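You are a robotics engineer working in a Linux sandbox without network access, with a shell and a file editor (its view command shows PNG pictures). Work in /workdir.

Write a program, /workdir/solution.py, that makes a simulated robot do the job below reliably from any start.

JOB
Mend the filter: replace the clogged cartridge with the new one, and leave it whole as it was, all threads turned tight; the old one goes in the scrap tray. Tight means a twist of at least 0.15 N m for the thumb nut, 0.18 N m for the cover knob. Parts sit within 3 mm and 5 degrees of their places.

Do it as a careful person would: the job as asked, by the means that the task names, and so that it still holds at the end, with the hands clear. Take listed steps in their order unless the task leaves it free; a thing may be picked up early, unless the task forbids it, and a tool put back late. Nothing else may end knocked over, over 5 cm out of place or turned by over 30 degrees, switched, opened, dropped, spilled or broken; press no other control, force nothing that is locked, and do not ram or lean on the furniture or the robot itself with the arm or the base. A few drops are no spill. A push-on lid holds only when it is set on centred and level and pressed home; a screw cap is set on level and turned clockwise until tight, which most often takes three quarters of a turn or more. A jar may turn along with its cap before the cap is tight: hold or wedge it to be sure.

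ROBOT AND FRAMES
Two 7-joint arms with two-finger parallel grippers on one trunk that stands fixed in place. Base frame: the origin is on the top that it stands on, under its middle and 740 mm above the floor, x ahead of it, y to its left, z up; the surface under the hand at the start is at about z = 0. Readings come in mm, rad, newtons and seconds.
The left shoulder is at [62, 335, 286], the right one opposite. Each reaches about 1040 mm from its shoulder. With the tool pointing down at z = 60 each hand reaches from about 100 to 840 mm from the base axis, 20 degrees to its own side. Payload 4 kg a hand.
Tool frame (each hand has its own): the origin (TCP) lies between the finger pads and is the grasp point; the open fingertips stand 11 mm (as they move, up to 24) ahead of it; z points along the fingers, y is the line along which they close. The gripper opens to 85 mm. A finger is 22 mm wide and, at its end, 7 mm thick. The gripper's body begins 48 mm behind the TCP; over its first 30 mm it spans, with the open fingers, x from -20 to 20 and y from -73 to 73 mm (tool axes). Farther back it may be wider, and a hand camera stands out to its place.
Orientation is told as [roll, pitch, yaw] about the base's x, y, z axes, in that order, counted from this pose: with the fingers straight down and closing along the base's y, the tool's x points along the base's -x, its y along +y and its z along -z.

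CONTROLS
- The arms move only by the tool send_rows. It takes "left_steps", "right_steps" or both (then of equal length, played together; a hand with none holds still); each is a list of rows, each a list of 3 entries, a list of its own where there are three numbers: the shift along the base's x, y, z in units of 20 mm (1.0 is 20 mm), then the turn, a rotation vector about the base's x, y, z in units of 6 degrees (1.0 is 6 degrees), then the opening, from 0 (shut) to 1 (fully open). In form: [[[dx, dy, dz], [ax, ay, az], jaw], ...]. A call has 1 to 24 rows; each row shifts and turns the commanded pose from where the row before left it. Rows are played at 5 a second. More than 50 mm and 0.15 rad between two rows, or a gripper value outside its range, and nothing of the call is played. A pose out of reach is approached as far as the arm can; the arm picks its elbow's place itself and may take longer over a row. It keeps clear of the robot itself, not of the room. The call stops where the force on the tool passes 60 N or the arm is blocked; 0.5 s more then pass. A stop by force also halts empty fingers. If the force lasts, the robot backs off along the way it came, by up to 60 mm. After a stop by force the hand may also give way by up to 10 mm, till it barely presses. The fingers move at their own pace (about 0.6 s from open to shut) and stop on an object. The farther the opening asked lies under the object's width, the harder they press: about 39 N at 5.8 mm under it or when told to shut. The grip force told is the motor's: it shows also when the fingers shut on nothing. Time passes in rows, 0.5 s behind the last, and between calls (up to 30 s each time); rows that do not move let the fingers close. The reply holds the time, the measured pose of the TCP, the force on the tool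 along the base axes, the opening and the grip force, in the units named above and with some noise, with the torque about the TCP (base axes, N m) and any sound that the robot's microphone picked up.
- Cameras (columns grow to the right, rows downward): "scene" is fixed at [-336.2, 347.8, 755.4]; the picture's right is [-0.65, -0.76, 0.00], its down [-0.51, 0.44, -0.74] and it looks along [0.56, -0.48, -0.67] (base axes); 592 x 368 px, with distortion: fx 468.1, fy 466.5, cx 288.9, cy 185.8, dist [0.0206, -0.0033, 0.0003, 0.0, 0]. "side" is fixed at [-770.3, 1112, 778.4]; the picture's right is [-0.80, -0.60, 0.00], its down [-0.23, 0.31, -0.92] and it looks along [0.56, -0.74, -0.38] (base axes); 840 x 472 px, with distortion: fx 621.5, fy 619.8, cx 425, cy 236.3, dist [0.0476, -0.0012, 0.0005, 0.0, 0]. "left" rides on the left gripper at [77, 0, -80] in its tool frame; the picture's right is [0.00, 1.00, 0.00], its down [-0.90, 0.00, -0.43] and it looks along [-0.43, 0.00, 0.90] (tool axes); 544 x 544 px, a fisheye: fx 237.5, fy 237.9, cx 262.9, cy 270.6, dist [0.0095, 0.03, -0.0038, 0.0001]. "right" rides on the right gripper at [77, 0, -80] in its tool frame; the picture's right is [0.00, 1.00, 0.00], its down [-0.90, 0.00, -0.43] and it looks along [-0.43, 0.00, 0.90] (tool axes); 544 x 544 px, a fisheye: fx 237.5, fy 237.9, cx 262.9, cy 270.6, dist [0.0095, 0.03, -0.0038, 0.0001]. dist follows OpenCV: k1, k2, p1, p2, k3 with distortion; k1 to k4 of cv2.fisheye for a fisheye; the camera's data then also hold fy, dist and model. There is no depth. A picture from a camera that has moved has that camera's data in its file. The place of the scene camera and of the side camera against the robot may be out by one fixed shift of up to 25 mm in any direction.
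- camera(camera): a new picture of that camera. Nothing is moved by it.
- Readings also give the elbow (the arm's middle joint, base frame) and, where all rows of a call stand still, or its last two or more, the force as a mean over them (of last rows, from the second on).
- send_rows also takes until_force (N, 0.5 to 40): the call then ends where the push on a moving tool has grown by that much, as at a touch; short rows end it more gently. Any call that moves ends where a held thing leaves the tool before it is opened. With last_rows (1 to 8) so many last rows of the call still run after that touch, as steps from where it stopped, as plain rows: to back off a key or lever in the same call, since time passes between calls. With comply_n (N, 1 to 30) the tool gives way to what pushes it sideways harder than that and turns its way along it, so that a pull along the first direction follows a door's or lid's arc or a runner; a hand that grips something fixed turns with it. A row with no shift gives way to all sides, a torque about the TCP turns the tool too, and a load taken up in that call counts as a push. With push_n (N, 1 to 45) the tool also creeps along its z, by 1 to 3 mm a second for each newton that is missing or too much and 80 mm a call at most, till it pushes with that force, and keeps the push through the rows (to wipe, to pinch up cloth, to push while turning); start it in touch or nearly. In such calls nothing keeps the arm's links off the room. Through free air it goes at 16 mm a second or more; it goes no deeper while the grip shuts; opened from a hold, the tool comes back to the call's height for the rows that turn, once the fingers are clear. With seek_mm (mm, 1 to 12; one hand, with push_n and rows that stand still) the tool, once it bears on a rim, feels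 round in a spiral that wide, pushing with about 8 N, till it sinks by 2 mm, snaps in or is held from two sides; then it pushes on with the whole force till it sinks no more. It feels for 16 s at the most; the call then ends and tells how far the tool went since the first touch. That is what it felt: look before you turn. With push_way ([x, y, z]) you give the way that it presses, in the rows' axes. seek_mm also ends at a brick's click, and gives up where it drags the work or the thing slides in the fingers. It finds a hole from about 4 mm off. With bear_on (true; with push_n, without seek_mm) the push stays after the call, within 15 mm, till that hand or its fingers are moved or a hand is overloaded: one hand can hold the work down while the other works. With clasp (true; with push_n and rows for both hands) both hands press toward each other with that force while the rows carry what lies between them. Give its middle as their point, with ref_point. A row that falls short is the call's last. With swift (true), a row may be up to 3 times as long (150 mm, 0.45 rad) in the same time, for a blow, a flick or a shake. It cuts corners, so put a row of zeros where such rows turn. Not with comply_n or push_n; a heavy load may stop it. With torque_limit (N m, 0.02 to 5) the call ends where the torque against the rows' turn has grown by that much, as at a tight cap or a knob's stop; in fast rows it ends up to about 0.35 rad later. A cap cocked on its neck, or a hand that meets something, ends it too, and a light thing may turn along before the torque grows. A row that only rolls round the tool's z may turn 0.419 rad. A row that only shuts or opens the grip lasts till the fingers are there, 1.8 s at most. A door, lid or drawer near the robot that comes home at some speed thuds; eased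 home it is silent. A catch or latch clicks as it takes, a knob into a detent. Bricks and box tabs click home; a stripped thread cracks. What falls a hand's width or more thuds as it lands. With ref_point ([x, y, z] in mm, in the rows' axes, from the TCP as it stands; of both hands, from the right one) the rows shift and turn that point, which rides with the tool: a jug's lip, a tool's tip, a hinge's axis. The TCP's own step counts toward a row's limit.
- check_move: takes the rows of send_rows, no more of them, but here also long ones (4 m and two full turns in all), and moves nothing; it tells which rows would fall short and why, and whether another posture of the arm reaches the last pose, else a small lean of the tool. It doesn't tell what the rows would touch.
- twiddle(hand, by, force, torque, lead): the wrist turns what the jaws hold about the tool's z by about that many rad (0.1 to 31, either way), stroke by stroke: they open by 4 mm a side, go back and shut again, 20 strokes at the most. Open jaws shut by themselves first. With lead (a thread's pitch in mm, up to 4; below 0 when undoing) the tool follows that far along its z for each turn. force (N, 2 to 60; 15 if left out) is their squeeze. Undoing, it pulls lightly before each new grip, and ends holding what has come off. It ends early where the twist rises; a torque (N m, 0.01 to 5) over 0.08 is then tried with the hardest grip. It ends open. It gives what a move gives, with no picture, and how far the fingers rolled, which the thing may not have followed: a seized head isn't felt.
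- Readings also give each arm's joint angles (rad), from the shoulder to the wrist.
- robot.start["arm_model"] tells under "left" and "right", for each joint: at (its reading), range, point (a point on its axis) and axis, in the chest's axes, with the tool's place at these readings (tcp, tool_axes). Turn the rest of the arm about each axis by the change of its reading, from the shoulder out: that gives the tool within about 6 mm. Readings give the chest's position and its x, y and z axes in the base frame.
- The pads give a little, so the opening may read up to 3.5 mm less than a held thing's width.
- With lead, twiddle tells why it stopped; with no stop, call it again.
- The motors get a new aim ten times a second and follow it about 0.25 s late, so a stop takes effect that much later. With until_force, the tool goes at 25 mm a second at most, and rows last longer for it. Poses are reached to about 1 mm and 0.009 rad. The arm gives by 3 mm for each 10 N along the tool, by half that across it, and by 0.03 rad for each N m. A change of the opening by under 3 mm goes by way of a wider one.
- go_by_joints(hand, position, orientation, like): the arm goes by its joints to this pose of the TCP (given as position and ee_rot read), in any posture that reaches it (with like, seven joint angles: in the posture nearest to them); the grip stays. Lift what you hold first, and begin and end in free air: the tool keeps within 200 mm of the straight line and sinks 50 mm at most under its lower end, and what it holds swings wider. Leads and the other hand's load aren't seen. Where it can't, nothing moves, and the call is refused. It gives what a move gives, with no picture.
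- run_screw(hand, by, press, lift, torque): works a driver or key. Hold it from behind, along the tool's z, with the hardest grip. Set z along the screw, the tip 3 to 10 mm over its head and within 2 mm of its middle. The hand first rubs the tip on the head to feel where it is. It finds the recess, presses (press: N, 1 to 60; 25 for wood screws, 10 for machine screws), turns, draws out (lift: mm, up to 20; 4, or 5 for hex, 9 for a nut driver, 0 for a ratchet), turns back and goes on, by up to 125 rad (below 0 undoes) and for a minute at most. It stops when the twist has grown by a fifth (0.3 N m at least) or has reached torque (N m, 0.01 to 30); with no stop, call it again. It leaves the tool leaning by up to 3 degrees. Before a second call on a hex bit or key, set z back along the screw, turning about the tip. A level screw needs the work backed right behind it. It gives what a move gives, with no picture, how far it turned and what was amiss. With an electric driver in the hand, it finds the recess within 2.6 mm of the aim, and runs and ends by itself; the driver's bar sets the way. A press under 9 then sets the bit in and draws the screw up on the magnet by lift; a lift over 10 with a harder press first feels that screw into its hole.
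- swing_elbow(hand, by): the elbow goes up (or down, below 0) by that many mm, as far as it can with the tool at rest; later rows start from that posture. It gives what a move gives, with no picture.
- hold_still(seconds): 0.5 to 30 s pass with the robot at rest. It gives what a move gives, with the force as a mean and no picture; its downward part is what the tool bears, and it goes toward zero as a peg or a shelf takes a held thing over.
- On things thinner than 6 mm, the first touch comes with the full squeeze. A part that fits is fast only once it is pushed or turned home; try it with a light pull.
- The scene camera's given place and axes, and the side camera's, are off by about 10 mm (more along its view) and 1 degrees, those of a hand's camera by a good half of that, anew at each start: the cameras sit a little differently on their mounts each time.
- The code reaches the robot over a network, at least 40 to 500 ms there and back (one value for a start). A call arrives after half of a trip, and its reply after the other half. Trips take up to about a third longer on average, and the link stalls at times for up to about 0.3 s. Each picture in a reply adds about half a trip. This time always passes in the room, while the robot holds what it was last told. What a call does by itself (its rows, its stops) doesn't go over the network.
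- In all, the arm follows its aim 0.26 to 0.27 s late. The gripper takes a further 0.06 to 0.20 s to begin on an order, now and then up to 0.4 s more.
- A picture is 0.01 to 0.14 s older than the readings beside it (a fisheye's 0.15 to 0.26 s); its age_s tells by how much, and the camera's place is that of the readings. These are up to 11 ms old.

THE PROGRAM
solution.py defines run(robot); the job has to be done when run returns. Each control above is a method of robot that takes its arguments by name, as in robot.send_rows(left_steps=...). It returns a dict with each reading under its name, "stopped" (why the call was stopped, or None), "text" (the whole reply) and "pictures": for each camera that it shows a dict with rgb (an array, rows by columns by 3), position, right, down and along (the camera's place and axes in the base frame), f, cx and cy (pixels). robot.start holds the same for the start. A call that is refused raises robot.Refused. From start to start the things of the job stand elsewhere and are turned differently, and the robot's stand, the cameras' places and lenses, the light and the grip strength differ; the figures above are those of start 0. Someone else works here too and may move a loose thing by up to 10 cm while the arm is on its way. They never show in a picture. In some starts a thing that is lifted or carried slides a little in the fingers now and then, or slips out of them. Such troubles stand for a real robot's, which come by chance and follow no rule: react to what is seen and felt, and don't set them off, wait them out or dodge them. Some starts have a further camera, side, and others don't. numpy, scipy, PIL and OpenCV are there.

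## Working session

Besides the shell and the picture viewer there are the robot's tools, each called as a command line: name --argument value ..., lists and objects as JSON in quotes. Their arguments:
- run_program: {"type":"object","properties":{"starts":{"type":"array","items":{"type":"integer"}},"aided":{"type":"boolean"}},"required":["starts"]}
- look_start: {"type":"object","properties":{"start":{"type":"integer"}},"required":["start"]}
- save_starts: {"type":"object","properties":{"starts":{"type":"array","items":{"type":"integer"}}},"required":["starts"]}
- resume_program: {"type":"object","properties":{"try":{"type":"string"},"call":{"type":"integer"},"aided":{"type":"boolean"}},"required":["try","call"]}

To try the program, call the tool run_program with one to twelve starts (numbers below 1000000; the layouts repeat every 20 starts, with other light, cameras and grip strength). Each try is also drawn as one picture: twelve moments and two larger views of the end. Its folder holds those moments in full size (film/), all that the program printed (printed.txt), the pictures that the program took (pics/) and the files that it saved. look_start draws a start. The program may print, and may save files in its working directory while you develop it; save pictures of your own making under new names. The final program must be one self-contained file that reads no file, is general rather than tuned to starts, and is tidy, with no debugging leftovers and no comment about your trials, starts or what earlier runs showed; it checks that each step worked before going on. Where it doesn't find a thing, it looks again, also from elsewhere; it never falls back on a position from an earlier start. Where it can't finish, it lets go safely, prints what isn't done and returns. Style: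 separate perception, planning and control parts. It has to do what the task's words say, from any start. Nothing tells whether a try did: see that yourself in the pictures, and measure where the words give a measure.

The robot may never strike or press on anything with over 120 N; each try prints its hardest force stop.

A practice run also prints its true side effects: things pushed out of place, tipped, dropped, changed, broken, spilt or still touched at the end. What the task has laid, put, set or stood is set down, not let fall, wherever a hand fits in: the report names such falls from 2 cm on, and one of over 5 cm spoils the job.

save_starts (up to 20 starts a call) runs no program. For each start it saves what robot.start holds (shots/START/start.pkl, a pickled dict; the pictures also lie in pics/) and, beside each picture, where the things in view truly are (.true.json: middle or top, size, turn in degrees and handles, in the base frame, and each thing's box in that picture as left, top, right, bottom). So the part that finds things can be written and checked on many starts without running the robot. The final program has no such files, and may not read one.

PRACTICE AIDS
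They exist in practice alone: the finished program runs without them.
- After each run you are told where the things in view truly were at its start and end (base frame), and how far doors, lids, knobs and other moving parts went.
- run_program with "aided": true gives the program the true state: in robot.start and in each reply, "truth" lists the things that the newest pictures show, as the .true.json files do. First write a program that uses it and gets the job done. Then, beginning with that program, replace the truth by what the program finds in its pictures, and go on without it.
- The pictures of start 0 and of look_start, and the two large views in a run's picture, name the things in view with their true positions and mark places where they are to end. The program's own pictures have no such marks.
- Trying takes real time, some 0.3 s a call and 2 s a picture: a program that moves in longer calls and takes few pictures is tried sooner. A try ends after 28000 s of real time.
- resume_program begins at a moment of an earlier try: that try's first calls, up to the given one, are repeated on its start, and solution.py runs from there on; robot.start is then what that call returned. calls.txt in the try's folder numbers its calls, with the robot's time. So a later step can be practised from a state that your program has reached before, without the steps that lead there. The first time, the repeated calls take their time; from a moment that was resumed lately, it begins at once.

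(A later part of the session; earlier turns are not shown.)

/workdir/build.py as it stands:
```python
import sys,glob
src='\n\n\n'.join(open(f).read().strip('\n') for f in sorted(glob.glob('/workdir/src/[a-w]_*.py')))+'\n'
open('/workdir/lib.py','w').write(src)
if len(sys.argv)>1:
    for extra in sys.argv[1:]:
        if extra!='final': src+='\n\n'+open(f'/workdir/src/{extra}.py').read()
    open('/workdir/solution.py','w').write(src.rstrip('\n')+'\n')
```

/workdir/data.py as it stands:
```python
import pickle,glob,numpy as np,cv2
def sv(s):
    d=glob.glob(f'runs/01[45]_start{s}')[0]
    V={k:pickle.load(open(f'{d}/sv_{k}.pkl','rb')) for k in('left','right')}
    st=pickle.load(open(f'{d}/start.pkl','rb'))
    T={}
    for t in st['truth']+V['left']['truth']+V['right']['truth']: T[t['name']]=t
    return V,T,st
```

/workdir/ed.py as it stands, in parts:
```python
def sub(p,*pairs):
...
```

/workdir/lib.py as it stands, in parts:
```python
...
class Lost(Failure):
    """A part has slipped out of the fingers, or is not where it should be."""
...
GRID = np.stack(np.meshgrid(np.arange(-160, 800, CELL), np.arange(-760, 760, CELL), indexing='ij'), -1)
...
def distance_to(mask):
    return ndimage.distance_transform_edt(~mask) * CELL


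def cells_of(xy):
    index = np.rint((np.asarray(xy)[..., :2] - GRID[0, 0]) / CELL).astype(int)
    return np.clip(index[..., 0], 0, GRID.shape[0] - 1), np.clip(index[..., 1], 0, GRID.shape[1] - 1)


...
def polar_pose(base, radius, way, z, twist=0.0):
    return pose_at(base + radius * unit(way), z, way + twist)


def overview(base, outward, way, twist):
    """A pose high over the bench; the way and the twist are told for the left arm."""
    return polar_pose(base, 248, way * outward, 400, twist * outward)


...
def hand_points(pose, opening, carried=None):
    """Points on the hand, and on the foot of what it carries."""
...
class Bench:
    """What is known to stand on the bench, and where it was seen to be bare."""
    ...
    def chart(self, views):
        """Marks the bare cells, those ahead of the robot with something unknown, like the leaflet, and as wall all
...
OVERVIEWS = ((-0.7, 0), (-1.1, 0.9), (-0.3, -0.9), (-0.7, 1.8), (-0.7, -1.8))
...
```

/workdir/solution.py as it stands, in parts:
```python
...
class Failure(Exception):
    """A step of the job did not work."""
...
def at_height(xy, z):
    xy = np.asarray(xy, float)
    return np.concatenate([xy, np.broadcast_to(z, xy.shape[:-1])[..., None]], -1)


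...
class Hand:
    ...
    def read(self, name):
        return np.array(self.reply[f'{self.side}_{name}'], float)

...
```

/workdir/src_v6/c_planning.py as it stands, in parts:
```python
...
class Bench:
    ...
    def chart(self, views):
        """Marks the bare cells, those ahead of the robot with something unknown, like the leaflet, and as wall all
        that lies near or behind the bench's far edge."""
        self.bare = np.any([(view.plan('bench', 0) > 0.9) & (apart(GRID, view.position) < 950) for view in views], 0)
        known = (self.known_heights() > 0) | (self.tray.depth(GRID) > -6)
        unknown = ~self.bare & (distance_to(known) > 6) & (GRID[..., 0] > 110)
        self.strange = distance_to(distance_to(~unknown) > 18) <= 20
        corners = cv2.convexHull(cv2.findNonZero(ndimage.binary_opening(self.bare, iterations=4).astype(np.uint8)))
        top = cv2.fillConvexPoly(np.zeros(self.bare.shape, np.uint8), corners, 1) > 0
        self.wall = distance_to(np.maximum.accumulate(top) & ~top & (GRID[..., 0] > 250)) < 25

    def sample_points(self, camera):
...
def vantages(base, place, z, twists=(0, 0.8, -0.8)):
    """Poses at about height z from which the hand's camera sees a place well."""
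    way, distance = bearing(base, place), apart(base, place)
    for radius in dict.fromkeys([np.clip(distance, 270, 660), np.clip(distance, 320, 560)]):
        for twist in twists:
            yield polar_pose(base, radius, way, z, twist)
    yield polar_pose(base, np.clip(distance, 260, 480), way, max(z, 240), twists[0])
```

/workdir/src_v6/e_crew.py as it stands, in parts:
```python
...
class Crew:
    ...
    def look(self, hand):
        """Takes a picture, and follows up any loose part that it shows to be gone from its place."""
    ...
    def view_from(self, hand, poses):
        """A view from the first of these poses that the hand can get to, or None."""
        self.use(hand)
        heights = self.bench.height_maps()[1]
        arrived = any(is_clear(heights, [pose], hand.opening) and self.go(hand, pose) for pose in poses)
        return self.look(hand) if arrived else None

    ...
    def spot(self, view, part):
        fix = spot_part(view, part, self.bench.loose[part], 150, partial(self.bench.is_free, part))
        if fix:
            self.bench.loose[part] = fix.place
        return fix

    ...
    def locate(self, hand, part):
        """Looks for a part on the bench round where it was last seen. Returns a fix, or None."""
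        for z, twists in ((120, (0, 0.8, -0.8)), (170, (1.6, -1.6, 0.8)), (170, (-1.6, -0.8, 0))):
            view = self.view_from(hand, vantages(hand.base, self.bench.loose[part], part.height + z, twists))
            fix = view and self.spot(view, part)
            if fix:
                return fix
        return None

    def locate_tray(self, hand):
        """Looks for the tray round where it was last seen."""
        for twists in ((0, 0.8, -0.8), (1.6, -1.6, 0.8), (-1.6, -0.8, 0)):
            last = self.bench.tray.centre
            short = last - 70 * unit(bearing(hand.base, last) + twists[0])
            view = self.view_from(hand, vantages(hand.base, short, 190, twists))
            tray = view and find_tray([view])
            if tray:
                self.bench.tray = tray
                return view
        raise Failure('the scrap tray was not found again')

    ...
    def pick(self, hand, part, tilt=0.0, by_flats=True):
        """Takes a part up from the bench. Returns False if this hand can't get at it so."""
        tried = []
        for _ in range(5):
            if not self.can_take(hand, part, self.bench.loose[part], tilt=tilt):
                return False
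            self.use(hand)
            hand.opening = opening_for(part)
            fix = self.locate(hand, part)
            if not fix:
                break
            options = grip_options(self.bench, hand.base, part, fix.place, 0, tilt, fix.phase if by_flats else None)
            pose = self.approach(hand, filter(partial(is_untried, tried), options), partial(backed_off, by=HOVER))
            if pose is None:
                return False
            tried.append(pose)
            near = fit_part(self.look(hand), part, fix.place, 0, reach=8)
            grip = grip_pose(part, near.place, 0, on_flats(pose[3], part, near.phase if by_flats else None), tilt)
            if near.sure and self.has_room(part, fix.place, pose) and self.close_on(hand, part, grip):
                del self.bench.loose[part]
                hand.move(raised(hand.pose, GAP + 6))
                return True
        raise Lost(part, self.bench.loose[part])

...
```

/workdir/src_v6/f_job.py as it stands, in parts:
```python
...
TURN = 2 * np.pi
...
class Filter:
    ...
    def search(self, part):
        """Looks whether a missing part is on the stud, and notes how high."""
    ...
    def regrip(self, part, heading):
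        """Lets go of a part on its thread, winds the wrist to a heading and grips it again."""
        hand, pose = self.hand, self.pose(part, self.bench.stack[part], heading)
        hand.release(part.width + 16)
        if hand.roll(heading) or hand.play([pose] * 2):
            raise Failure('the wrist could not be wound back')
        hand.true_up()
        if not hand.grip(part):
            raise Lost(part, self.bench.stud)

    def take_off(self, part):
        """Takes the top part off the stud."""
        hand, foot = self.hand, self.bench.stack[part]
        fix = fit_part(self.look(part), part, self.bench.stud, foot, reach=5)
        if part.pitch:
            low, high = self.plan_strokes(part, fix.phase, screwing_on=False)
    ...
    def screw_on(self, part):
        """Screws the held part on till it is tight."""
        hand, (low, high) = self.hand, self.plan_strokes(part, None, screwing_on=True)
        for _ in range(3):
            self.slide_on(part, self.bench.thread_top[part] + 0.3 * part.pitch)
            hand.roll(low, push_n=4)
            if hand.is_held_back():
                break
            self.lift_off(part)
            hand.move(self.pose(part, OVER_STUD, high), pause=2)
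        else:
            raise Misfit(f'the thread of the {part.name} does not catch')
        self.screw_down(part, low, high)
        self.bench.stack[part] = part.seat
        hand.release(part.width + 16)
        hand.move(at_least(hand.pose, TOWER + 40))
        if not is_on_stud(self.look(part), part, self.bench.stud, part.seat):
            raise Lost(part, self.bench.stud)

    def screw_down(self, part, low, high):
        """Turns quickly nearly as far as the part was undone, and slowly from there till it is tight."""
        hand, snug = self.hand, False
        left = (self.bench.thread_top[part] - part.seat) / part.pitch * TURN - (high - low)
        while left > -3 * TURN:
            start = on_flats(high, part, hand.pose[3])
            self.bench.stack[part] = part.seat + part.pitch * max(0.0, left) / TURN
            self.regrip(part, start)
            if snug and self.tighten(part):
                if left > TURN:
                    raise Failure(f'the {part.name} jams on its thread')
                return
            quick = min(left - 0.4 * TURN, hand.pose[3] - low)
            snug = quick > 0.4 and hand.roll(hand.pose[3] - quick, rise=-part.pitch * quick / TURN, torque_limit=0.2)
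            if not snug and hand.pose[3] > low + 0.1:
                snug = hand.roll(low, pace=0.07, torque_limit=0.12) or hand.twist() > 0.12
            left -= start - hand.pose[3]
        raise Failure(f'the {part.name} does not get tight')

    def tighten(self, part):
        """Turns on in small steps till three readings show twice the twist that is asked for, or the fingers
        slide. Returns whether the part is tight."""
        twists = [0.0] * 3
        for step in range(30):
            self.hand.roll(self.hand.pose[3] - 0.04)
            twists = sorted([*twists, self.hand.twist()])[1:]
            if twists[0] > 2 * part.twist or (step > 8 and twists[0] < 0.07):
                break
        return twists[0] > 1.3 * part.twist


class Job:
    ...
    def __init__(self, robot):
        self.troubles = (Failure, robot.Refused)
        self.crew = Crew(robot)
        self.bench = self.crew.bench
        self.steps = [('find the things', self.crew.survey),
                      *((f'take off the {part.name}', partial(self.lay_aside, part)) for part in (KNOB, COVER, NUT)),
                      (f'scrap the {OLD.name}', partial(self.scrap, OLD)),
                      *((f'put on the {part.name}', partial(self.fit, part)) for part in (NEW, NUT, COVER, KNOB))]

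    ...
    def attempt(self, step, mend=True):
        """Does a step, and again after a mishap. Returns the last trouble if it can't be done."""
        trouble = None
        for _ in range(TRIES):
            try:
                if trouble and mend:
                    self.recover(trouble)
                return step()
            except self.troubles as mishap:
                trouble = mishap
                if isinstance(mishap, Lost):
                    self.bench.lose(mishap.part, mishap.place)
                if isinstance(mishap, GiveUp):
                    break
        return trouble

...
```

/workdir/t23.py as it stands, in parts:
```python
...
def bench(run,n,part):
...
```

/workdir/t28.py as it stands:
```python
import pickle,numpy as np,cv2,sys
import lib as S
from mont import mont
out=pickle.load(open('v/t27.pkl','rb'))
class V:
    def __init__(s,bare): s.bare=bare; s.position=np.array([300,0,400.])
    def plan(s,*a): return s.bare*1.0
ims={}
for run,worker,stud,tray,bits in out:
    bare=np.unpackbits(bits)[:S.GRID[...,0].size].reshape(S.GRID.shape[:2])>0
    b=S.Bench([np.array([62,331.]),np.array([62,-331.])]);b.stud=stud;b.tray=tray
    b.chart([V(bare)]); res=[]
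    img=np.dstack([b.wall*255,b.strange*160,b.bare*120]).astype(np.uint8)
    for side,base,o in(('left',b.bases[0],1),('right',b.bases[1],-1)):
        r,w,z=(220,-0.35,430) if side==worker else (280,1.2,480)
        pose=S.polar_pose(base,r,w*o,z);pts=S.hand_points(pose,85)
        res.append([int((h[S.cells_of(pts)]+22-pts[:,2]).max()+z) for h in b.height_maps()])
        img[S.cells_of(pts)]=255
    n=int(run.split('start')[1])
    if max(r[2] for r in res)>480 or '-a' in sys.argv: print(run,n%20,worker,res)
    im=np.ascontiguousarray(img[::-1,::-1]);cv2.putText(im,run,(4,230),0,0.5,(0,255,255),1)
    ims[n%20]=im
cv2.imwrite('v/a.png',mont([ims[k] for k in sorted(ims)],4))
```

View /workdir/v/a.png

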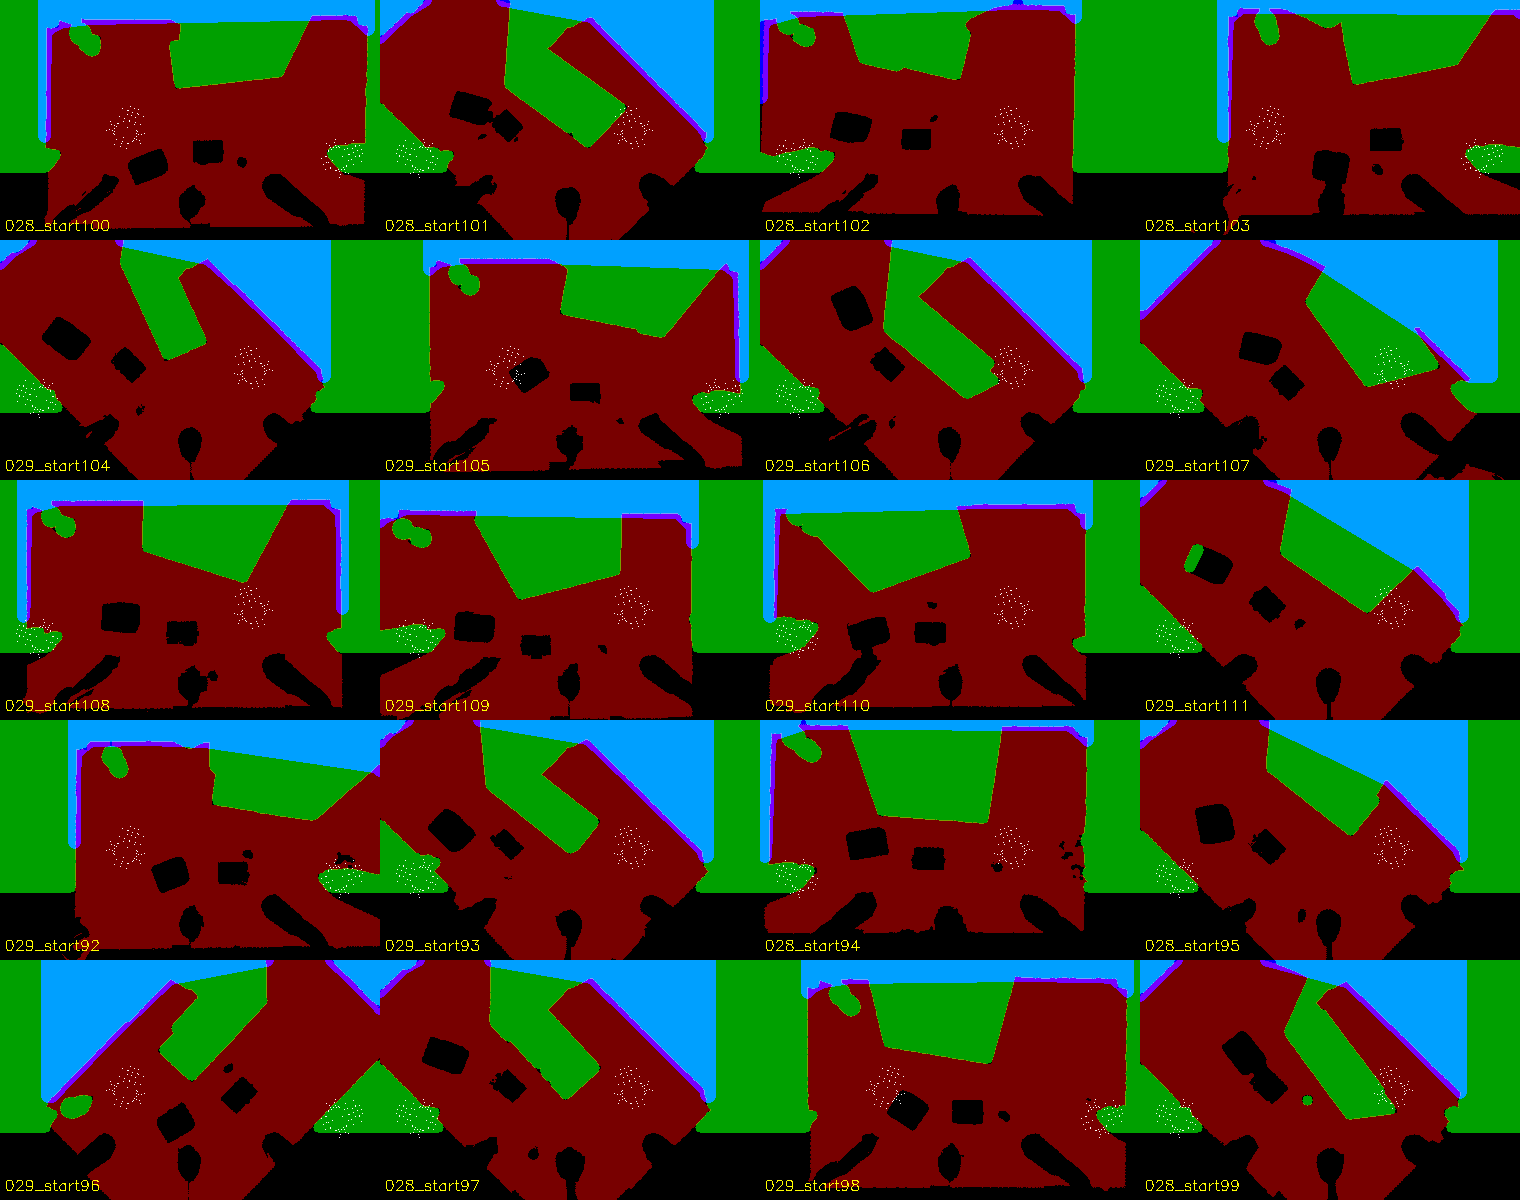

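```bash
cd /workdir && python3 - <<'E'
from ed import sub
sub('c_planning.py',
 ("""        self.wall = distance_to(np.maximum.accumulate(top) & ~top & (GRID[..., 0] > 250)) < 25
""","""        behind = np.maximum.accumulate(top) & ~top & (GRID[..., 0] > 250)
        self.wall = distance_to(ndimage.binary_opening(behind, np.ones((1, 7)))) < 25
"""))
sub('e_crew.py',
 (('''        """Looks for a part on the bench round where it was last seen. Returns a fix, or None."""''','''    def locate_tray('''),
  '''        """Looks for a part on the bench round where it was last seen. Returns a fix, or None if the hand can't get
        there to look."""
        looked = False
        for z, twists in ((120, (0, 0.8, -0.8)), (170, (1.6, -1.6, 0.8)), (170, (-1.6, -0.8, 0))):
            view = self.view_from(hand, vantages(hand.base, self.bench.loose[part], part.height + z, twists))
            fix = view and self.spot(view, part)
            if fix:
                return fix
            looked |= view is not None
        if looked:
            raise Lost(part, self.bench.loose[part])
        return None

'''),
 ("""            if not fix:
                break
            options = grip_options""","""            if not fix:
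                return False
            options = grip_options"""))
E
cat ed.py; grep -n -A16 "def locate(" src/e_crew.py; python3 build.py dev; python3 t28.py
```

```text
def sub(p,*pairs):
    p='/workdir/src/'+p;s=open(p).read()
    for a,b in pairs:
        if isinstance(a,tuple):
            i=s.index(a[0]);j=s.index(a[1],i) if a[1] else len(s);s=s[:i]+b+s[j:]
        else:
            assert s.count(a)==1,(a,s.count(a));s=s.replace(a,b)
    open(p,'w').write(s)
151:    def locate(self, hand, part):
152-        """Looks for a part on the bench round where it was last seen. Returns a fix, or None if the hand can't get
153-        there to look."""
154-        looked = False
155-        for z, twists in ((120, (0, 0.8, -0.8)), (170, (1.6, -1.6, 0.8)), (170, (-1.6, -0.8, 0))):
156-            view = self.view_from(hand, vantages(hand.base, self.bench.loose[part], part.height + z, twists))
157-            fix = view and self.spot(view, part)
158-            if fix:
159-                return fix
160-            looked |= view is not None
161-        if looked:
162-            raise Lost(part, self.bench.loose[part])
163-        return None
164-
165-    def locate_tray(self, hand):
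166-        """Looks for the tray round where it was last seen."""
167-        for twists in ((0, 0.8, -0.8), (1.6, -1.6, 0.8), (-1.6, -0.8, 0)):
```

View /workdir/v/a.png

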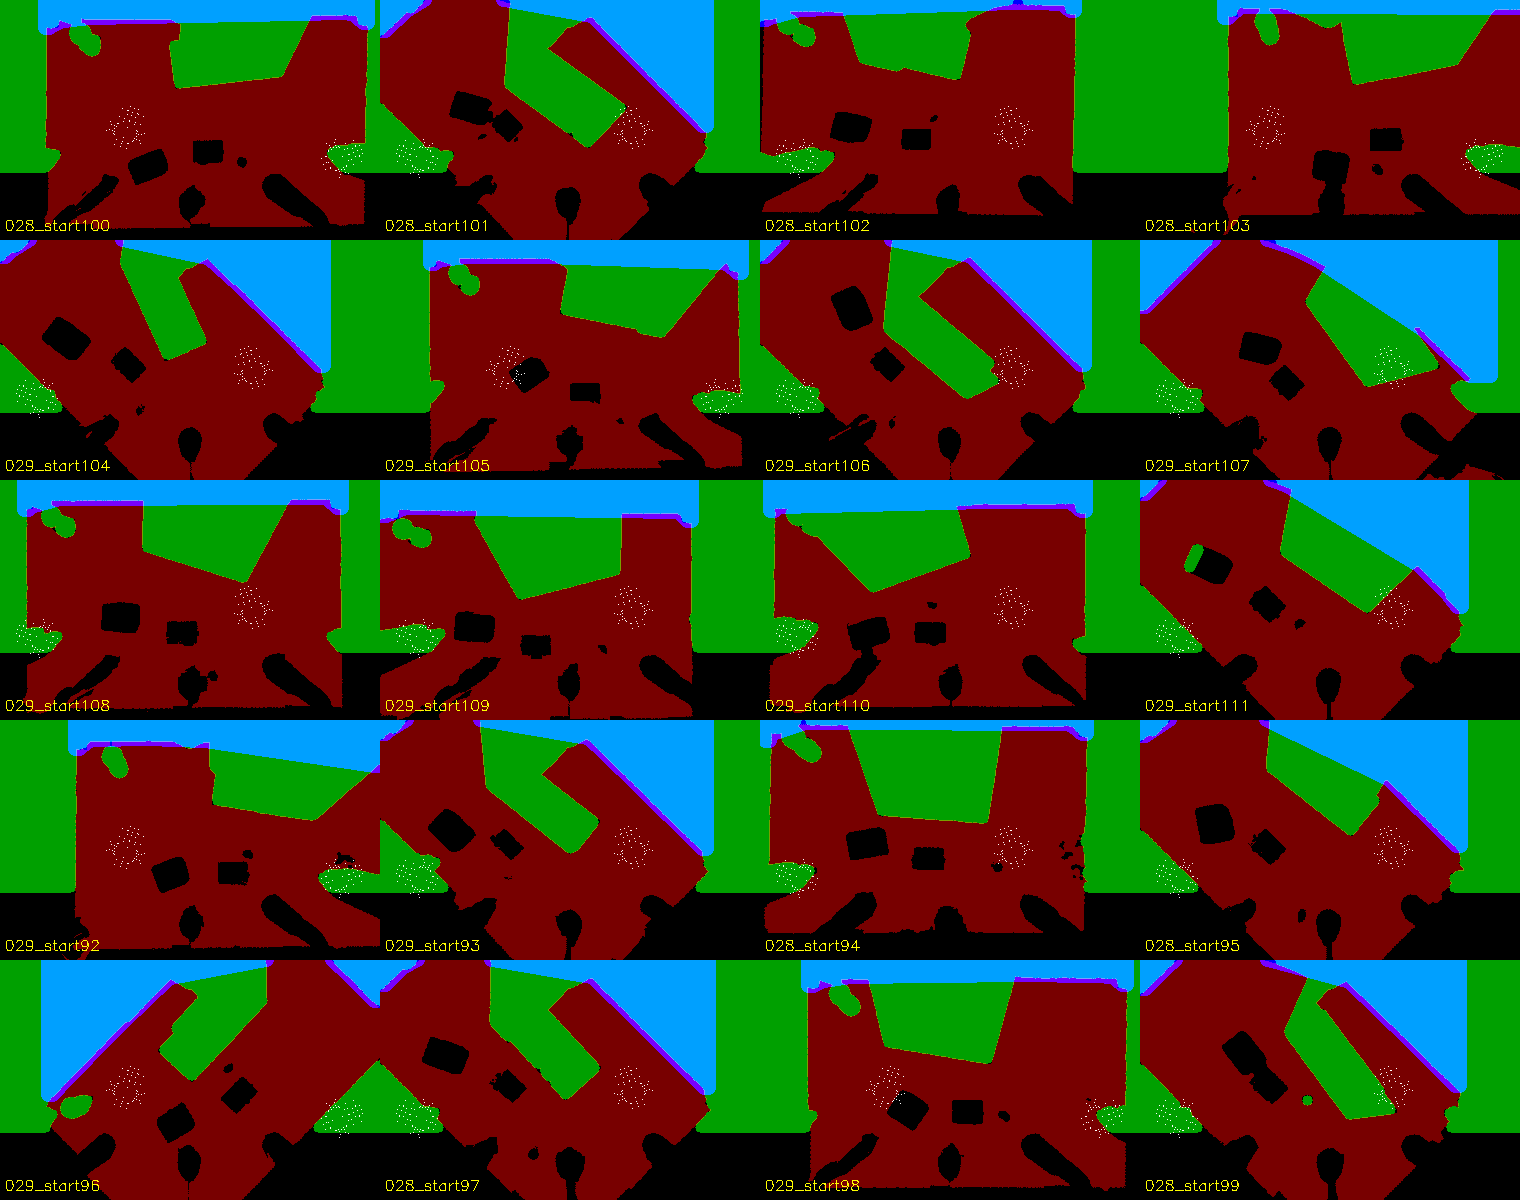

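```bash
cd /workdir && cat > t29.py <<'E'
import pickle,numpy as np
import lib as S
out=pickle.load(open('v/t27.pkl','rb'))
class V:
    def __init__(s,bare): s.bare=bare; s.position=np.array([300,0,400.])
    def plan(s,*a): return s.bare*1.0
R=[]
for run,worker,stud,tray,bits in out:
    bare=np.unpackbits(bits)[:S.GRID[...,0].size].reshape(S.GRID.shape[:2])>0
    b=S.Bench([np.array([62,331.]),np.array([62,-331.])]);b.stud=stud;b.tray=tray
    b.chart([V(bare)]); d=S.distance_to(b.wall); res=[]
    for side,base,o in(('left',b.bases[0],1),('right',b.bases[1],-1)):
        r,w,z=(220,-0.35,430) if side==worker else (280,1.2,480)
        res.append(d[S.cells_of(S.hand_points(S.polar_pose(base,r,w*o,z),85))].min())
        res.append(min(d[S.cells_of(S.hand_points(S.overview(base,o,*a),85))].min() for a in S.OVERVIEWS[:1]))
    R.append((min(res),run,np.round(res)))
for r in sorted(R,key=lambda r:r[0])[:10]:print(r)
E
python3 t29.py; OMP_NUM_THREADS=1 python3 mock.py $(seq 20 39) | cut -c1-200
```

```text
(np.float64(85.60373823613078), '027_start87', array([285., 323.,  86., 160.]))
(np.float64(89.88882021697692), '021_start47', array([324., 325.,  90., 164.]))
(np.float64(90.50966799187809), '028_start95', array([477., 327.,  91., 167.]))
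(np.float64(90.50966799187809), '028_start99', array([426., 373.,  91., 167.]))
(np.float64(92.0869154657707), '024_start67', array([278., 325.,  92., 165.]))
(np.float64(92.0869154657707), '026_start67', array([278., 324.,  92., 166.]))
(np.float64(93.29523031752481), '029_start107', array([278., 327.,  93., 168.]))
(np.float64(96.16652224137046), '022_start59', array([446., 379.,  96., 173.]))
(np.float64(96.16652224137046), '022_start61', array([410., 379.,  96., 173.]))
(np.float64(97.65244492586962), '029_start111', array([485., 318.,  98., 171.]))
20 ok [] t=816 calls=425 pics=36 maxz=125 high=8 cpu=18 l:cover k@320,-72 l:cover@248,-188 l:thumb n@248,48 r:clogged@134,161
21 ok [] t=814 calls=422 pics=36 maxz=125 high=9 cpu=19 r:cover k@188,168 r:cover@188,84 r:thumb n@272,112 l:clogged@373,387
22 ok [] t=824 calls=432 pics=39 maxz=210 high=13 cpu=21 r:cover k@112,128 r:cover@368,140 r:thumb n@240,0 r:clogged@160,28 r:clogged@282,383
23 ok [] t=788 calls=413 pics=36 maxz=125 high=6 cpu=20 l:cover k@240,-92 l:cover@352,-152 l:thumb n@324,-68 l:clogged@137,-2
24 ok [] t=797 calls=413 pics=36 maxz=125 high=10 cpu=23 r:cover k@196,156 r:cover@208,52 r:thumb n@240,-64 l:clogged@391,473
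25 ok [] t=794 calls=416 pics=36 maxz=125 high=8 cpu=21 l:cover k@320,-72 l:cover@200,-200 l:thumb n@172,60 l:clogged@261,150
26 ok [] t=815 calls=417 pics=36 maxz=125 high=14 cpu=23 r:cover k@188,168 r:cover@140,96 r:thumb n@188,256 l:clogged@509,373
27 ok [] t=821 calls=428 pics=39 maxz=125 high=8 cpu=22 r:cover k@224,40 r:cover@344,112 r:thumb n@100,132 r:clogged@362,274 r:new car@151,69
28 ok [] t=835 calls=435 pics=39 maxz=174 high=12 cpu=24 r:cover k@320,28 r:cover@248,-88 r:thumb n@152,156 r:clogged@251,268 l:new car@281,125
29 ok [] t=836 calls=436 pics=39 maxz=178 high=10 cpu=23 r:cover k@232,36 r:cover@192,-40 r:thumb n@224,228 r:clogged@210,371 l:new car@248,120
30 ok [] t=793 calls=415 pics=36 maxz=125 high=11 cpu=21 r:cover k@188,-48 r:cover@280,-12 r:thumb n@268,192 r:clogged@192,317
31 ok [] t=813 calls=422 pics=36 maxz=125 high=8 cpu=25 r:cover k@312,112 r:cover@152,164 r:thumb n@256,44 l:clogged@444,461
32 ok [] t=791 calls=415 pics=36 maxz=125 high=9 cpu=24 l:cover k@320,-156 l:cover@248,-52 l:thumb n@80,-140 l:clogged@188,78
33 ok [] t=811 calls=420 pics=36 maxz=125 high=10 cpu=25 r:cover k@204,148 r:cover@116,148 r:thumb n@160,72 l:clogged@336,453
34 ok [] t=828 calls=436 pics=39 maxz=125 high=10 cpu=20 r:cover k@128,148 r:cover@172,-32 r:thumb n@204,204 r:clogged@296,310 l:new car@260,-48
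35 ok [] t=835 calls=436 pics=39 maxz=125 high=9 cpu=23 r:cover k@296,112 r:cover@212,132 r:thumb n@372,156 l:clogged@379,433 r:new car@124,149
36 ok [] t=799 calls=414 pics=36 maxz=125 high=9 cpu=19 l:cover k@144,-128 l:cover@256,-68 l:thumb n@64,-148 l:clogged@151,50
37 ok [] t=813 calls=426 pics=36 maxz=125 high=9 cpu=19 r:cover k@196,140 r:cover@180,248 r:thumb n@120,104 l:clogged@412,478
38 ok [] t=808 calls=420 pics=36 maxz=125 high=11 cpu=20 l:cover k@268,-176 l:cover@268,36 l:thumb n@80,-140 r:clogged@197,160
39 ok [] t=803 calls=417 pics=36 maxz=125 high=7 cpu=19 r:cover k@188,168 r:cover@164,76 r:thumb n@320,132 l:clogged@418,328
```

```bash
cd /workdir && python3 - <<'E'
from ed import sub
sub('f_job.py',
 ("""        self.screw_down(part, low, high)
        self.bench.stack[part] = part.seat
""","""        twist = self.screw_down(part, low, high)
        self.bench.stack[part] = part.seat
"""),
 ("""            raise Lost(part, self.bench.stud)

    def screw_down(self, part, low, high):
        \"\"\"Turns quickly nearly as far as the part was undone, and slowly from there till it is tight.\"\"\"
""","""            raise Lost(part, self.bench.stud)
        print(f'The {part.name} is tight, with {twist:.2f} N m.')

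    def screw_down(self, part, low, high):
        \"\"\"Turns quickly nearly as far as the part was undone, and slowly from there till it is tight.
        Returns the twist that it reached.\"\"\"
"""),
 ("""            if snug and self.tighten(part):
                if left > TURN:
                    raise Failure(f'the {part.name} jams on its thread')
                return
""","""            twist = self.tighten(part) if snug else 0.0
            if twist > 1.3 * part.twist:
                if left > TURN:
                    raise Failure(f'the {part.name} jams on its thread')
                return twist
"""),
 ("slide. Returns whether the part is tight.","slide. Returns the least of the three highest readings."),
 ("return twists[0] > 1.3 * part.twist","return twists[0]"),
 ("self.troubles = (Failure, robot.Refused)","self.troubles = (Failure, robot.Refused, ValueError, cv2.error)"),
 ("""                trouble = mishap
""","""                trouble = mishap
                print(f'Mishap: {mishap}.')
"""))
E
python3 build.py final; python3 - <<'E'
import ast,re
s=open('/workdir/solution.py').read()
print(len(s.split('\n')),max(map(len,s.split('\n'))))
print([l for l in s.split('\n') if re.search(r'\b(open\(|pickle|truth|debug|trial|start \d|run \d|TODO|earlier)',l)])
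print([l.strip() for l in s.split('\n') if 'print(' in l])
E
python3 -m pyflakes solution.py 2>&1 | head; OMP_NUM_THREADS=1 python3 mock.py 20 27 28 31 | cut -c1-150
```

```text
1731 120
['        trials = best + np.array(list(product(shifts, shifts, turns if np.sin(lean) > 0.1 else [0])))', "        points = rims @ Rotation.from_euler('z', -trials[:, 2:]).as_matrix() + at_height(trials[:, None, :2], height)", '        best = trials[np.argmax(matches)]']
["print(f'The {part.name} is tight, with {twist:.2f} N m.')", "print(f'Mishap: {mishap}.')", 'print(f\'Stopped, since {trouble}. Not done: {", ".join(name for name, _ in self.steps[number:])}.\')']
python3.13: No module named pyflakes
The thumb nut is tight, with 0.36 N m.
The cover knob is tight, with 0.43 N m.
20 ok [] t=816 calls=425 pics=36 maxz=125 high=8 cpu=20 l:cover k@320,-72 l:cover@248,-188 l:thumb n@248,48 r:clogged@134,161
The thumb nut is tight, with 0.36 N m.
The cover knob is tight, with 0.43 N m.
27 ok [] t=821 calls=428 pics=39 maxz=125 high=8 cpu=21 r:cover k@224,40 r:cover@344,112 r:thumb n@100,132 r:clogged@362,274 r:new car@151,69
The thumb nut is tight, with 0.36 N m.
The cover knob is tight, with 0.43 N m.
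28 ok [] t=835 calls=435 pics=39 maxz=174 high=12 cpu=24 r:cover k@320,28 r:cover@248,-88 r:thumb n@152,156 r:clogged@251,268 l:new car@281,125
The thumb nut is tight, with 0.36 N m.
The cover knob is tight, with 0.43 N m.
31 ok [] t=813 calls=422 pics=36 maxz=125 high=8 cpu=24 r:cover k@312,112 r:cover@152,164 r:thumb n@256,44 l:clogged@444,461
```

```bash
cd /workdir && python3 - <<'E'
from ed import sub
sub('b_perception.py',
 ("trials = best + np.array(","tested = best + np.array("),
 ("""-trials[:, 2:]).as_matrix() + at_height(trials[:, None, :2], height)""","""-tested[:, 2:]).as_matrix() + at_height(tested[:, None, :2], height)"""),
 ("best = trials[np","best = tested[np"))
E
python3 build.py final; grep -c trial solution.py; python3 -c "import solution"; rm -rf src_v6; cp -r src src_v6; cp solution.py final_v6.py
```

```text
0
```

run_program --starts '[112,113,114,115,116,117,118,119,120,121,122,123]'

```text
start 112: the program ran to its end; ended at 1040 s after 475 calls; force stops 0; side effects: none; picture: runs/030_start112/film.png
truly, at the start (base frame, mm): new cartridge middle [267.0, -226.0, 16.0], turned 36.0 degrees; filter cover middle [190.0, -170.0, 67.0], turned -90.0 degrees; thumb nut middle [190.0, -170.0, 80.0], turned -90.0 degrees; cover knob middle [190.0, -170.0, 108.0], turned -90.0 degrees; clogged cartridge middle [190.0, -170.0, 58.0], turned -90.0 degrees; vac scrap top [188.0, 78.0, 4.0], turned -69.0 degrees; filter leaflet middle [529.0, -306.0, 133.0], turned -98.0 degrees
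truly, at the end (base frame, mm): new cartridge middle [191.0, -170.0, 58.0], turned 0.0 degrees; filter cover middle [189.0, -170.0, 67.0], turned -63.0 degrees; thumb nut middle [190.0, -170.0, 80.0], turned 135.0 degrees; cover knob middle [190.0, -170.0, 108.0], turned 100.0 degrees; clogged cartridge middle [190.0, 77.0, 20.0], turned -20.0 degrees; vac scrap top [188.0, 78.0, 4.0], turned -69.0 degrees
The thumb nut is tight, with 0.35 N m.
The cover knob is tight, with 0.42 N m.

start 113: the program ran to its end; ended at 899 s after 470 calls; force stops 0; side effects: none; picture: runs/030_start113/film.png
truly, at the start (base frame, mm): new cartridge middle [172.0, 233.0, 16.0], turned 28.0 degrees; filter cover middle [297.0, 240.0, 67.0], turned -135.0 degrees; thumb nut middle [297.0, 240.0, 80.0], turned -135.0 degrees; cover knob middle [297.0, 240.0, 108.0], turned -135.0 degrees; clogged cartridge middle [297.0, 240.0, 58.0], turned -135.0 degrees; vac scrap top [336.0, 453.0, 4.0], turned -135.0 degrees; filter leaflet middle [454.0, 100.0, 133.0], turned -128.0 degrees; scrap tray middle [336.0, 453.0, 18.0], turned -135.0 degrees
truly, at the end (base frame, mm): new cartridge middle [296.0, 240.0, 58.0], turned -11.0 degrees; filter cover middle [297.0, 240.0, 67.0], turned -135.0 degrees; thumb nut middle [297.0, 240.0, 80.0], turned -143.0 degrees; cover knob middle [297.0, 240.0, 108.0], turned 65.0 degrees; clogged cartridge middle [335.0, 452.0, 20.0], turned 155.0 degrees; vac scrap top [336.0, 453.0, 4.0], turned -135.0 degrees
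The thumb nut is tight, with 0.36 N m.
The cover knob is tight, with 0.41 N m.

start 114: the program ran to its end; ended at 960 s after 510 calls; force stops 0; side effects: none; picture: runs/030_start114/film.png
truly, at the start (base frame, mm): new cartridge middle [212.0, -187.0, 16.0], turned -38.0 degrees; filter cover middle [240.0, 80.0, 67.0], turned -90.0 degrees; thumb nut middle [240.0, 80.0, 80.0], turned -90.0 degrees; cover knob middle [240.0, 80.0, 108.0], turned -90.0 degrees; clogged cartridge middle [240.0, 80.0, 58.0], turned -90.0 degrees; vac scrap top [296.0, 310.0, 4.0], turned -79.0 degrees; scrap tray middle [296.0, 310.0, 18.0], turned -79.0 degrees; filter leaflet middle [494.0, 56.0, 133.0], turned -94.0 degrees; thread sealant tin middle [655.0, 540.0, 38.0], turned -76.0 degrees
truly, at the end (base frame, mm): new cartridge middle [240.0, 80.0, 58.0], turned -13.0 degrees; filter cover middle [240.0, 80.0, 67.0], turned -90.0 degrees; thumb nut middle [240.0, 80.0, 80.0], turned 129.0 degrees; cover knob middle [240.0, 80.0, 108.0], turned 125.0 degrees; clogged cartridge middle [297.0, 311.0, 20.0], turned -144.0 degrees; vac scrap top [296.0, 310.0, 4.0], turned -79.0 degrees
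The thumb nut is tight, with 0.35 N m.
The cover knob is tight, with 0.38 N m.

start 115: the program ran to its end; ended at 950 s after 483 calls; force stops 0; side effects: none; picture: runs/030_start115/film.png
truly, at the start (base frame, mm): new cartridge middle [31.0, 103.0, 16.0], turned -90.0 degrees; filter cover middle [297.0, 240.0, 67.0], turned -135.0 degrees; thumb nut middle [297.0, 240.0, 80.0], turned -135.0 degrees; cover knob middle [297.0, 240.0, 108.0], turned -135.0 degrees; clogged cartridge middle [297.0, 240.0, 58.0], turned -135.0 degrees; vac scrap top [379.0, 433.0, 4.0], turned -169.0 degrees; filter leaflet middle [539.0, 18.0, 133.0], turned -128.0 degrees; scrap tray middle [379.0, 433.0, 18.0], turned -169.0 degrees
truly, at the end (base frame, mm): new cartridge middle [296.0, 240.0, 58.0], turned -87.0 degrees; filter cover middle [296.0, 240.0, 67.0], turned -135.0 degrees; thumb nut middle [297.0, 240.0, 80.0], turned -143.0 degrees; cover knob middle [297.0, 240.0, 108.0], turned 60.0 degrees; clogged cartridge middle [378.0, 432.0, 20.0], turned -7.0 degrees; vac scrap top [379.0, 433.0, 4.0], turned -169.0 degrees
The thumb nut is tight, with 0.38 N m.
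The cover knob is tight, with 0.46 N m.

start 116: the program ran to its end; ended at 912 s after 460 calls; force stops 0; side effects: none; picture: runs/030_start116/film.png
truly, at the start (base frame, mm): new cartridge middle [358.0, -156.0, 16.0], turned -94.0 degrees; filter cover middle [255.0, -198.0, 67.0], turned -45.0 degrees; thumb nut middle [255.0, -198.0, 80.0], turned -45.0 degrees; cover knob middle [255.0, -198.0, 108.0], turned -45.0 degrees; clogged cartridge middle [255.0, -198.0, 58.0], turned -45.0 degrees; vac scrap top [151.0, 50.0, 4.0], turned -59.0 degrees; filter leaflet middle [523.0, -93.0, 133.0], turned -44.0 degrees
truly, at the end (base frame, mm): new cartridge middle [256.0, -198.0, 58.0], turned -76.0 degrees; filter cover middle [255.0, -198.0, 67.0], turned -45.0 degrees; thumb nut middle [255.0, -198.0, 80.0], turned 170.0 degrees; cover knob middle [255.0, -198.0, 108.0], turned 156.0 degrees; clogged cartridge middle [152.0, 51.0, 20.0], turned -105.0 degrees; vac scrap top [151.0, 50.0, 4.0], turned -59.0 degrees; thread sealant tin middle [223.0, 421.0, 38.0], turned -31.0 degrees
The thumb nut is tight, with 0.36 N m.
The cover knob is tight, with 0.39 N m.

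start 117: the program ran to its end; ended at 1057 s after 461 calls; force stops 0; side effects: none; picture: runs/030_start117/film.png
truly, at the start (base frame, mm): new cartridge middle [37.0, 140.0, 16.0], turned 32.0 degrees; filter cover middle [297.0, 240.0, 67.0], turned -135.0 degrees; thumb nut middle [297.0, 240.0, 80.0], turned -135.0 degrees; cover knob middle [297.0, 240.0, 108.0], turned -135.0 degrees; clogged cartridge middle [297.0, 240.0, 58.0], turned -135.0 degrees; vac scrap top [412.0, 478.0, 4.0], turned -110.0 degrees; filter leaflet middle [455.0, 97.0, 133.0], turned -137.0 degrees; scrap tray middle [412.0, 478.0, 18.0], turned -110.0 degrees
truly, at the end (base frame, mm): new cartridge middle [298.0, 241.0, 58.0], turned -23.0 degrees; filter cover middle [297.0, 241.0, 67.0], turned -136.0 degrees; thumb nut middle [297.0, 240.0, 80.0], turned -141.0 degrees; cover knob middle [297.0, 240.0, 108.0], turned 52.0 degrees; clogged cartridge middle [413.0, 477.0, 20.0], turned -149.0 degrees; vac scrap top [412.0, 478.0, 4.0], turned -110.0 degrees
The thumb nut is tight, with 0.34 N m.
The cover knob is tight, with 0.44 N m.

start 118: the program ran to its end; ended at 929 s after 475 calls; force stops 0; side effects: none; picture: runs/030_start118/film.png
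truly, at the start (base frame, mm): new cartridge middle [178.0, -211.0, 16.0], turned -22.0 degrees; filter cover middle [190.0, -70.0, 67.0], turned -90.0 degrees; thumb nut middle [190.0, -70.0, 80.0], turned -90.0 degrees; cover knob middle [190.0, -70.0, 108.0], turned -90.0 degrees; clogged cartridge middle [190.0, -70.0, 58.0], turned -90.0 degrees; vac scrap top [198.0, 160.0, 4.0], turned -124.0 degrees; filter leaflet middle [506.0, 32.0, 133.0], turned -99.0 degrees; thread sealant tin middle [605.0, 390.0, 38.0], turned -76.0 degrees
truly, at the end (base frame, mm): new cartridge middle [190.0, -69.0, 58.0], turned -17.0 degrees; filter cover middle [190.0, -70.0, 67.0], turned -90.0 degrees; thumb nut middle [190.0, -70.0, 80.0], turned 141.0 degrees; cover knob middle [190.0, -70.0, 108.0], turned 109.0 degrees; clogged cartridge middle [196.0, 159.0, 20.0], turned -22.0 degrees; vac scrap top [198.0, 160.0, 4.0], turned -124.0 degrees; scrap tray middle [198.0, 160.0, 18.0], turned -124.0 degrees
The thumb nut is tight, with 0.31 N m.
The cover knob is tight, with 0.40 N m.

start 119: the program ran to its end; ended at 1013 s after 477 calls; force stops 0; side effects: none; picture: runs/030_start119/film.png
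truly, at the start (base frame, mm): new cartridge middle [245.0, 90.0, 16.0], turned -106.0 degrees; filter cover middle [297.0, 240.0, 67.0], turned -135.0 degrees; thumb nut middle [297.0, 240.0, 80.0], turned -135.0 degrees; cover knob middle [297.0, 240.0, 108.0], turned -135.0 degrees; clogged cartridge middle [297.0, 240.0, 58.0], turned -135.0 degrees; vac scrap top [418.0, 328.0, 4.0], turned -142.0 degrees; filter leaflet middle [391.0, -22.0, 133.0], turned -144.0 degrees; scrap tray middle [418.0, 328.0, 18.0], turned -142.0 degrees
truly, at the end (base frame, mm): new cartridge middle [297.0, 240.0, 58.0], turned -77.0 degrees; filter cover middle [297.0, 241.0, 67.0], turned -135.0 degrees; thumb nut middle [297.0, 240.0, 80.0], turned -156.0 degrees; cover knob middle [297.0, 240.0, 108.0], turned 65.0 degrees; clogged cartridge middle [418.0, 328.0, 20.0], turned -143.0 degrees; vac scrap top [418.0, 328.0, 4.0], turned -142.0 degrees; filter leaflet middle [391.0, -22.0, 133.0], turned -144.0 degrees
The thumb nut is tight, with 0.33 N m.
The cover knob is tight, with 0.37 N m.

start 120: the program ran to its end; ended at 1100 s after 584 calls; force stops 0; side effects: none; picture: runs/030_start120/film.png
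truly, at the start (base frame, mm): new cartridge middle [152.0, -200.0, 16.0], turned -1.0 degrees; filter cover middle [190.0, -70.0, 67.0], turned -90.0 degrees; thumb nut middle [190.0, -70.0, 80.0], turned -90.0 degrees; cover knob middle [190.0, -70.0, 108.0], turned -90.0 degrees; clogged cartridge middle [190.0, -70.0, 58.0], turned -90.0 degrees; vac scrap top [134.0, 162.0, 4.0], turned -69.0 degrees; filter leaflet middle [554.0, -140.0, 133.0], turned -83.0 degrees
truly, at the end (base frame, mm): new cartridge middle [190.0, -71.0, 58.0], turned 5.0 degrees; filter cover middle [189.0, -70.0, 67.0], turned -89.0 degrees; thumb nut middle [190.0, -70.0, 80.0], turned 138.0 degrees; cover knob middle [190.0, -70.0, 108.0], turned -20.0 degrees; clogged cartridge middle [134.0, 160.0, 20.0], turned 48.0 degrees; vac scrap top [134.0, 162.0, 4.0], turned -69.0 degrees
The thumb nut is tight, with 0.34 N m.
Mishap: the cover knob was lost.
The cover knob is tight, with 0.39 N m.

start 121: the program ran to its end; ended at 961 s after 477 calls; force stops 0; side effects: none; picture: runs/030_start121/film.png
truly, at the start (base frame, mm): new cartridge middle [252.0, 336.0, 16.0], turned -116.0 degrees; filter cover middle [297.0, 240.0, 67.0], turned -135.0 degrees; thumb nut middle [297.0, 240.0, 80.0], turned -135.0 degrees; cover knob middle [297.0, 240.0, 108.0], turned -135.0 degrees; clogged cartridge middle [297.0, 240.0, 58.0], turned -135.0 degrees; vac scrap top [373.0, 387.0, 4.0], turned -107.0 degrees; filter leaflet middle [407.0, 31.0, 133.0], turned -126.0 degrees; scrap tray middle [373.0, 387.0, 18.0], turned -107.0 degrees
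truly, at the end (base frame, mm): new cartridge middle [296.0, 240.0, 58.0], turned 148.0 degrees; filter cover middle [297.0, 241.0, 67.0], turned -135.0 degrees; thumb nut middle [297.0, 240.0, 80.0], turned -145.0 degrees; cover knob middle [297.0, 240.0, 108.0], turned 63.0 degrees; clogged cartridge middle [375.0, 388.0, 20.0], turned -12.0 degrees; vac scrap top [373.0, 387.0, 4.0], turned -107.0 degrees
The thumb nut is tight, with 0.38 N m.
The cover knob is tight, with 0.41 N m.

start 122: the program ran to its end; ended at 1051 s after 489 calls; force stops 0; side effects: none; picture: runs/030_start122/film.png
truly, at the start (base frame, mm): new cartridge middle [323.0, 60.0, 16.0], turned -177.0 degrees; filter cover middle [240.0, 130.0, 67.0], turned -90.0 degrees; thumb nut middle [240.0, 130.0, 80.0], turned -90.0 degrees; cover knob middle [240.0, 130.0, 108.0], turned -90.0 degrees; clogged cartridge middle [240.0, 130.0, 58.0], turned -90.0 degrees; vac scrap top [287.0, 388.0, 4.0], turned -104.0 degrees; filter leaflet middle [608.0, 141.0, 133.0], turned -102.0 degrees; scrap tray middle [287.0, 388.0, 18.0], turned -104.0 degrees
truly, at the end (base frame, mm): new cartridge middle [241.0, 130.0, 58.0], turned -137.0 degrees; filter cover middle [240.0, 130.0, 67.0], turned -90.0 degrees; thumb nut middle [240.0, 130.0, 80.0], turned 127.0 degrees; cover knob middle [240.0, 130.0, 108.0], turned 105.0 degrees; clogged cartridge middle [287.0, 387.0, 20.0], turned 61.0 degrees; vac scrap top [287.0, 388.0, 4.0], turned -104.0 degrees
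The thumb nut is tight, with 0.39 N m.
The cover knob is tight, with 0.40 N m.

start 123: the program ran to its end; ended at 1003 s after 466 calls; force stops 0; side effects: none; picture: runs/030_start123/film.png
truly, at the start (base frame, mm): new cartridge middle [127.0, -183.0, 16.0], turned -140.0 degrees; filter cover middle [240.0, -220.0, 67.0], turned -90.0 degrees; thumb nut middle [240.0, -220.0, 80.0], turned -90.0 degrees; cover knob middle [240.0, -220.0, 108.0], turned -90.0 degrees; clogged cartridge middle [240.0, -220.0, 58.0], turned -90.0 degrees; vac scrap top [137.0, -2.0, 4.0], turned -100.0 degrees; filter leaflet middle [597.0, -278.0, 133.0], turned -78.0 degrees; thread sealant tin middle [655.0, 240.0, 38.0], turned -76.0 degrees
truly, at the end (base frame, mm): new cartridge middle [240.0, -220.0, 58.0], turned -159.0 degrees; filter cover middle [241.0, -220.0, 67.0], turned -90.0 degrees; thumb nut middle [240.0, -220.0, 80.0], turned 136.0 degrees; cover knob middle [240.0, -220.0, 108.0], turned 88.0 degrees; clogged cartridge middle [136.0, -1.0, 20.0], turned -66.0 degrees; vac scrap top [137.0, -2.0, 4.0], turned -100.0 degrees
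The thumb nut is tight, with 0.34 N m.
The cover knob is tight, with 0.41 N m.
```

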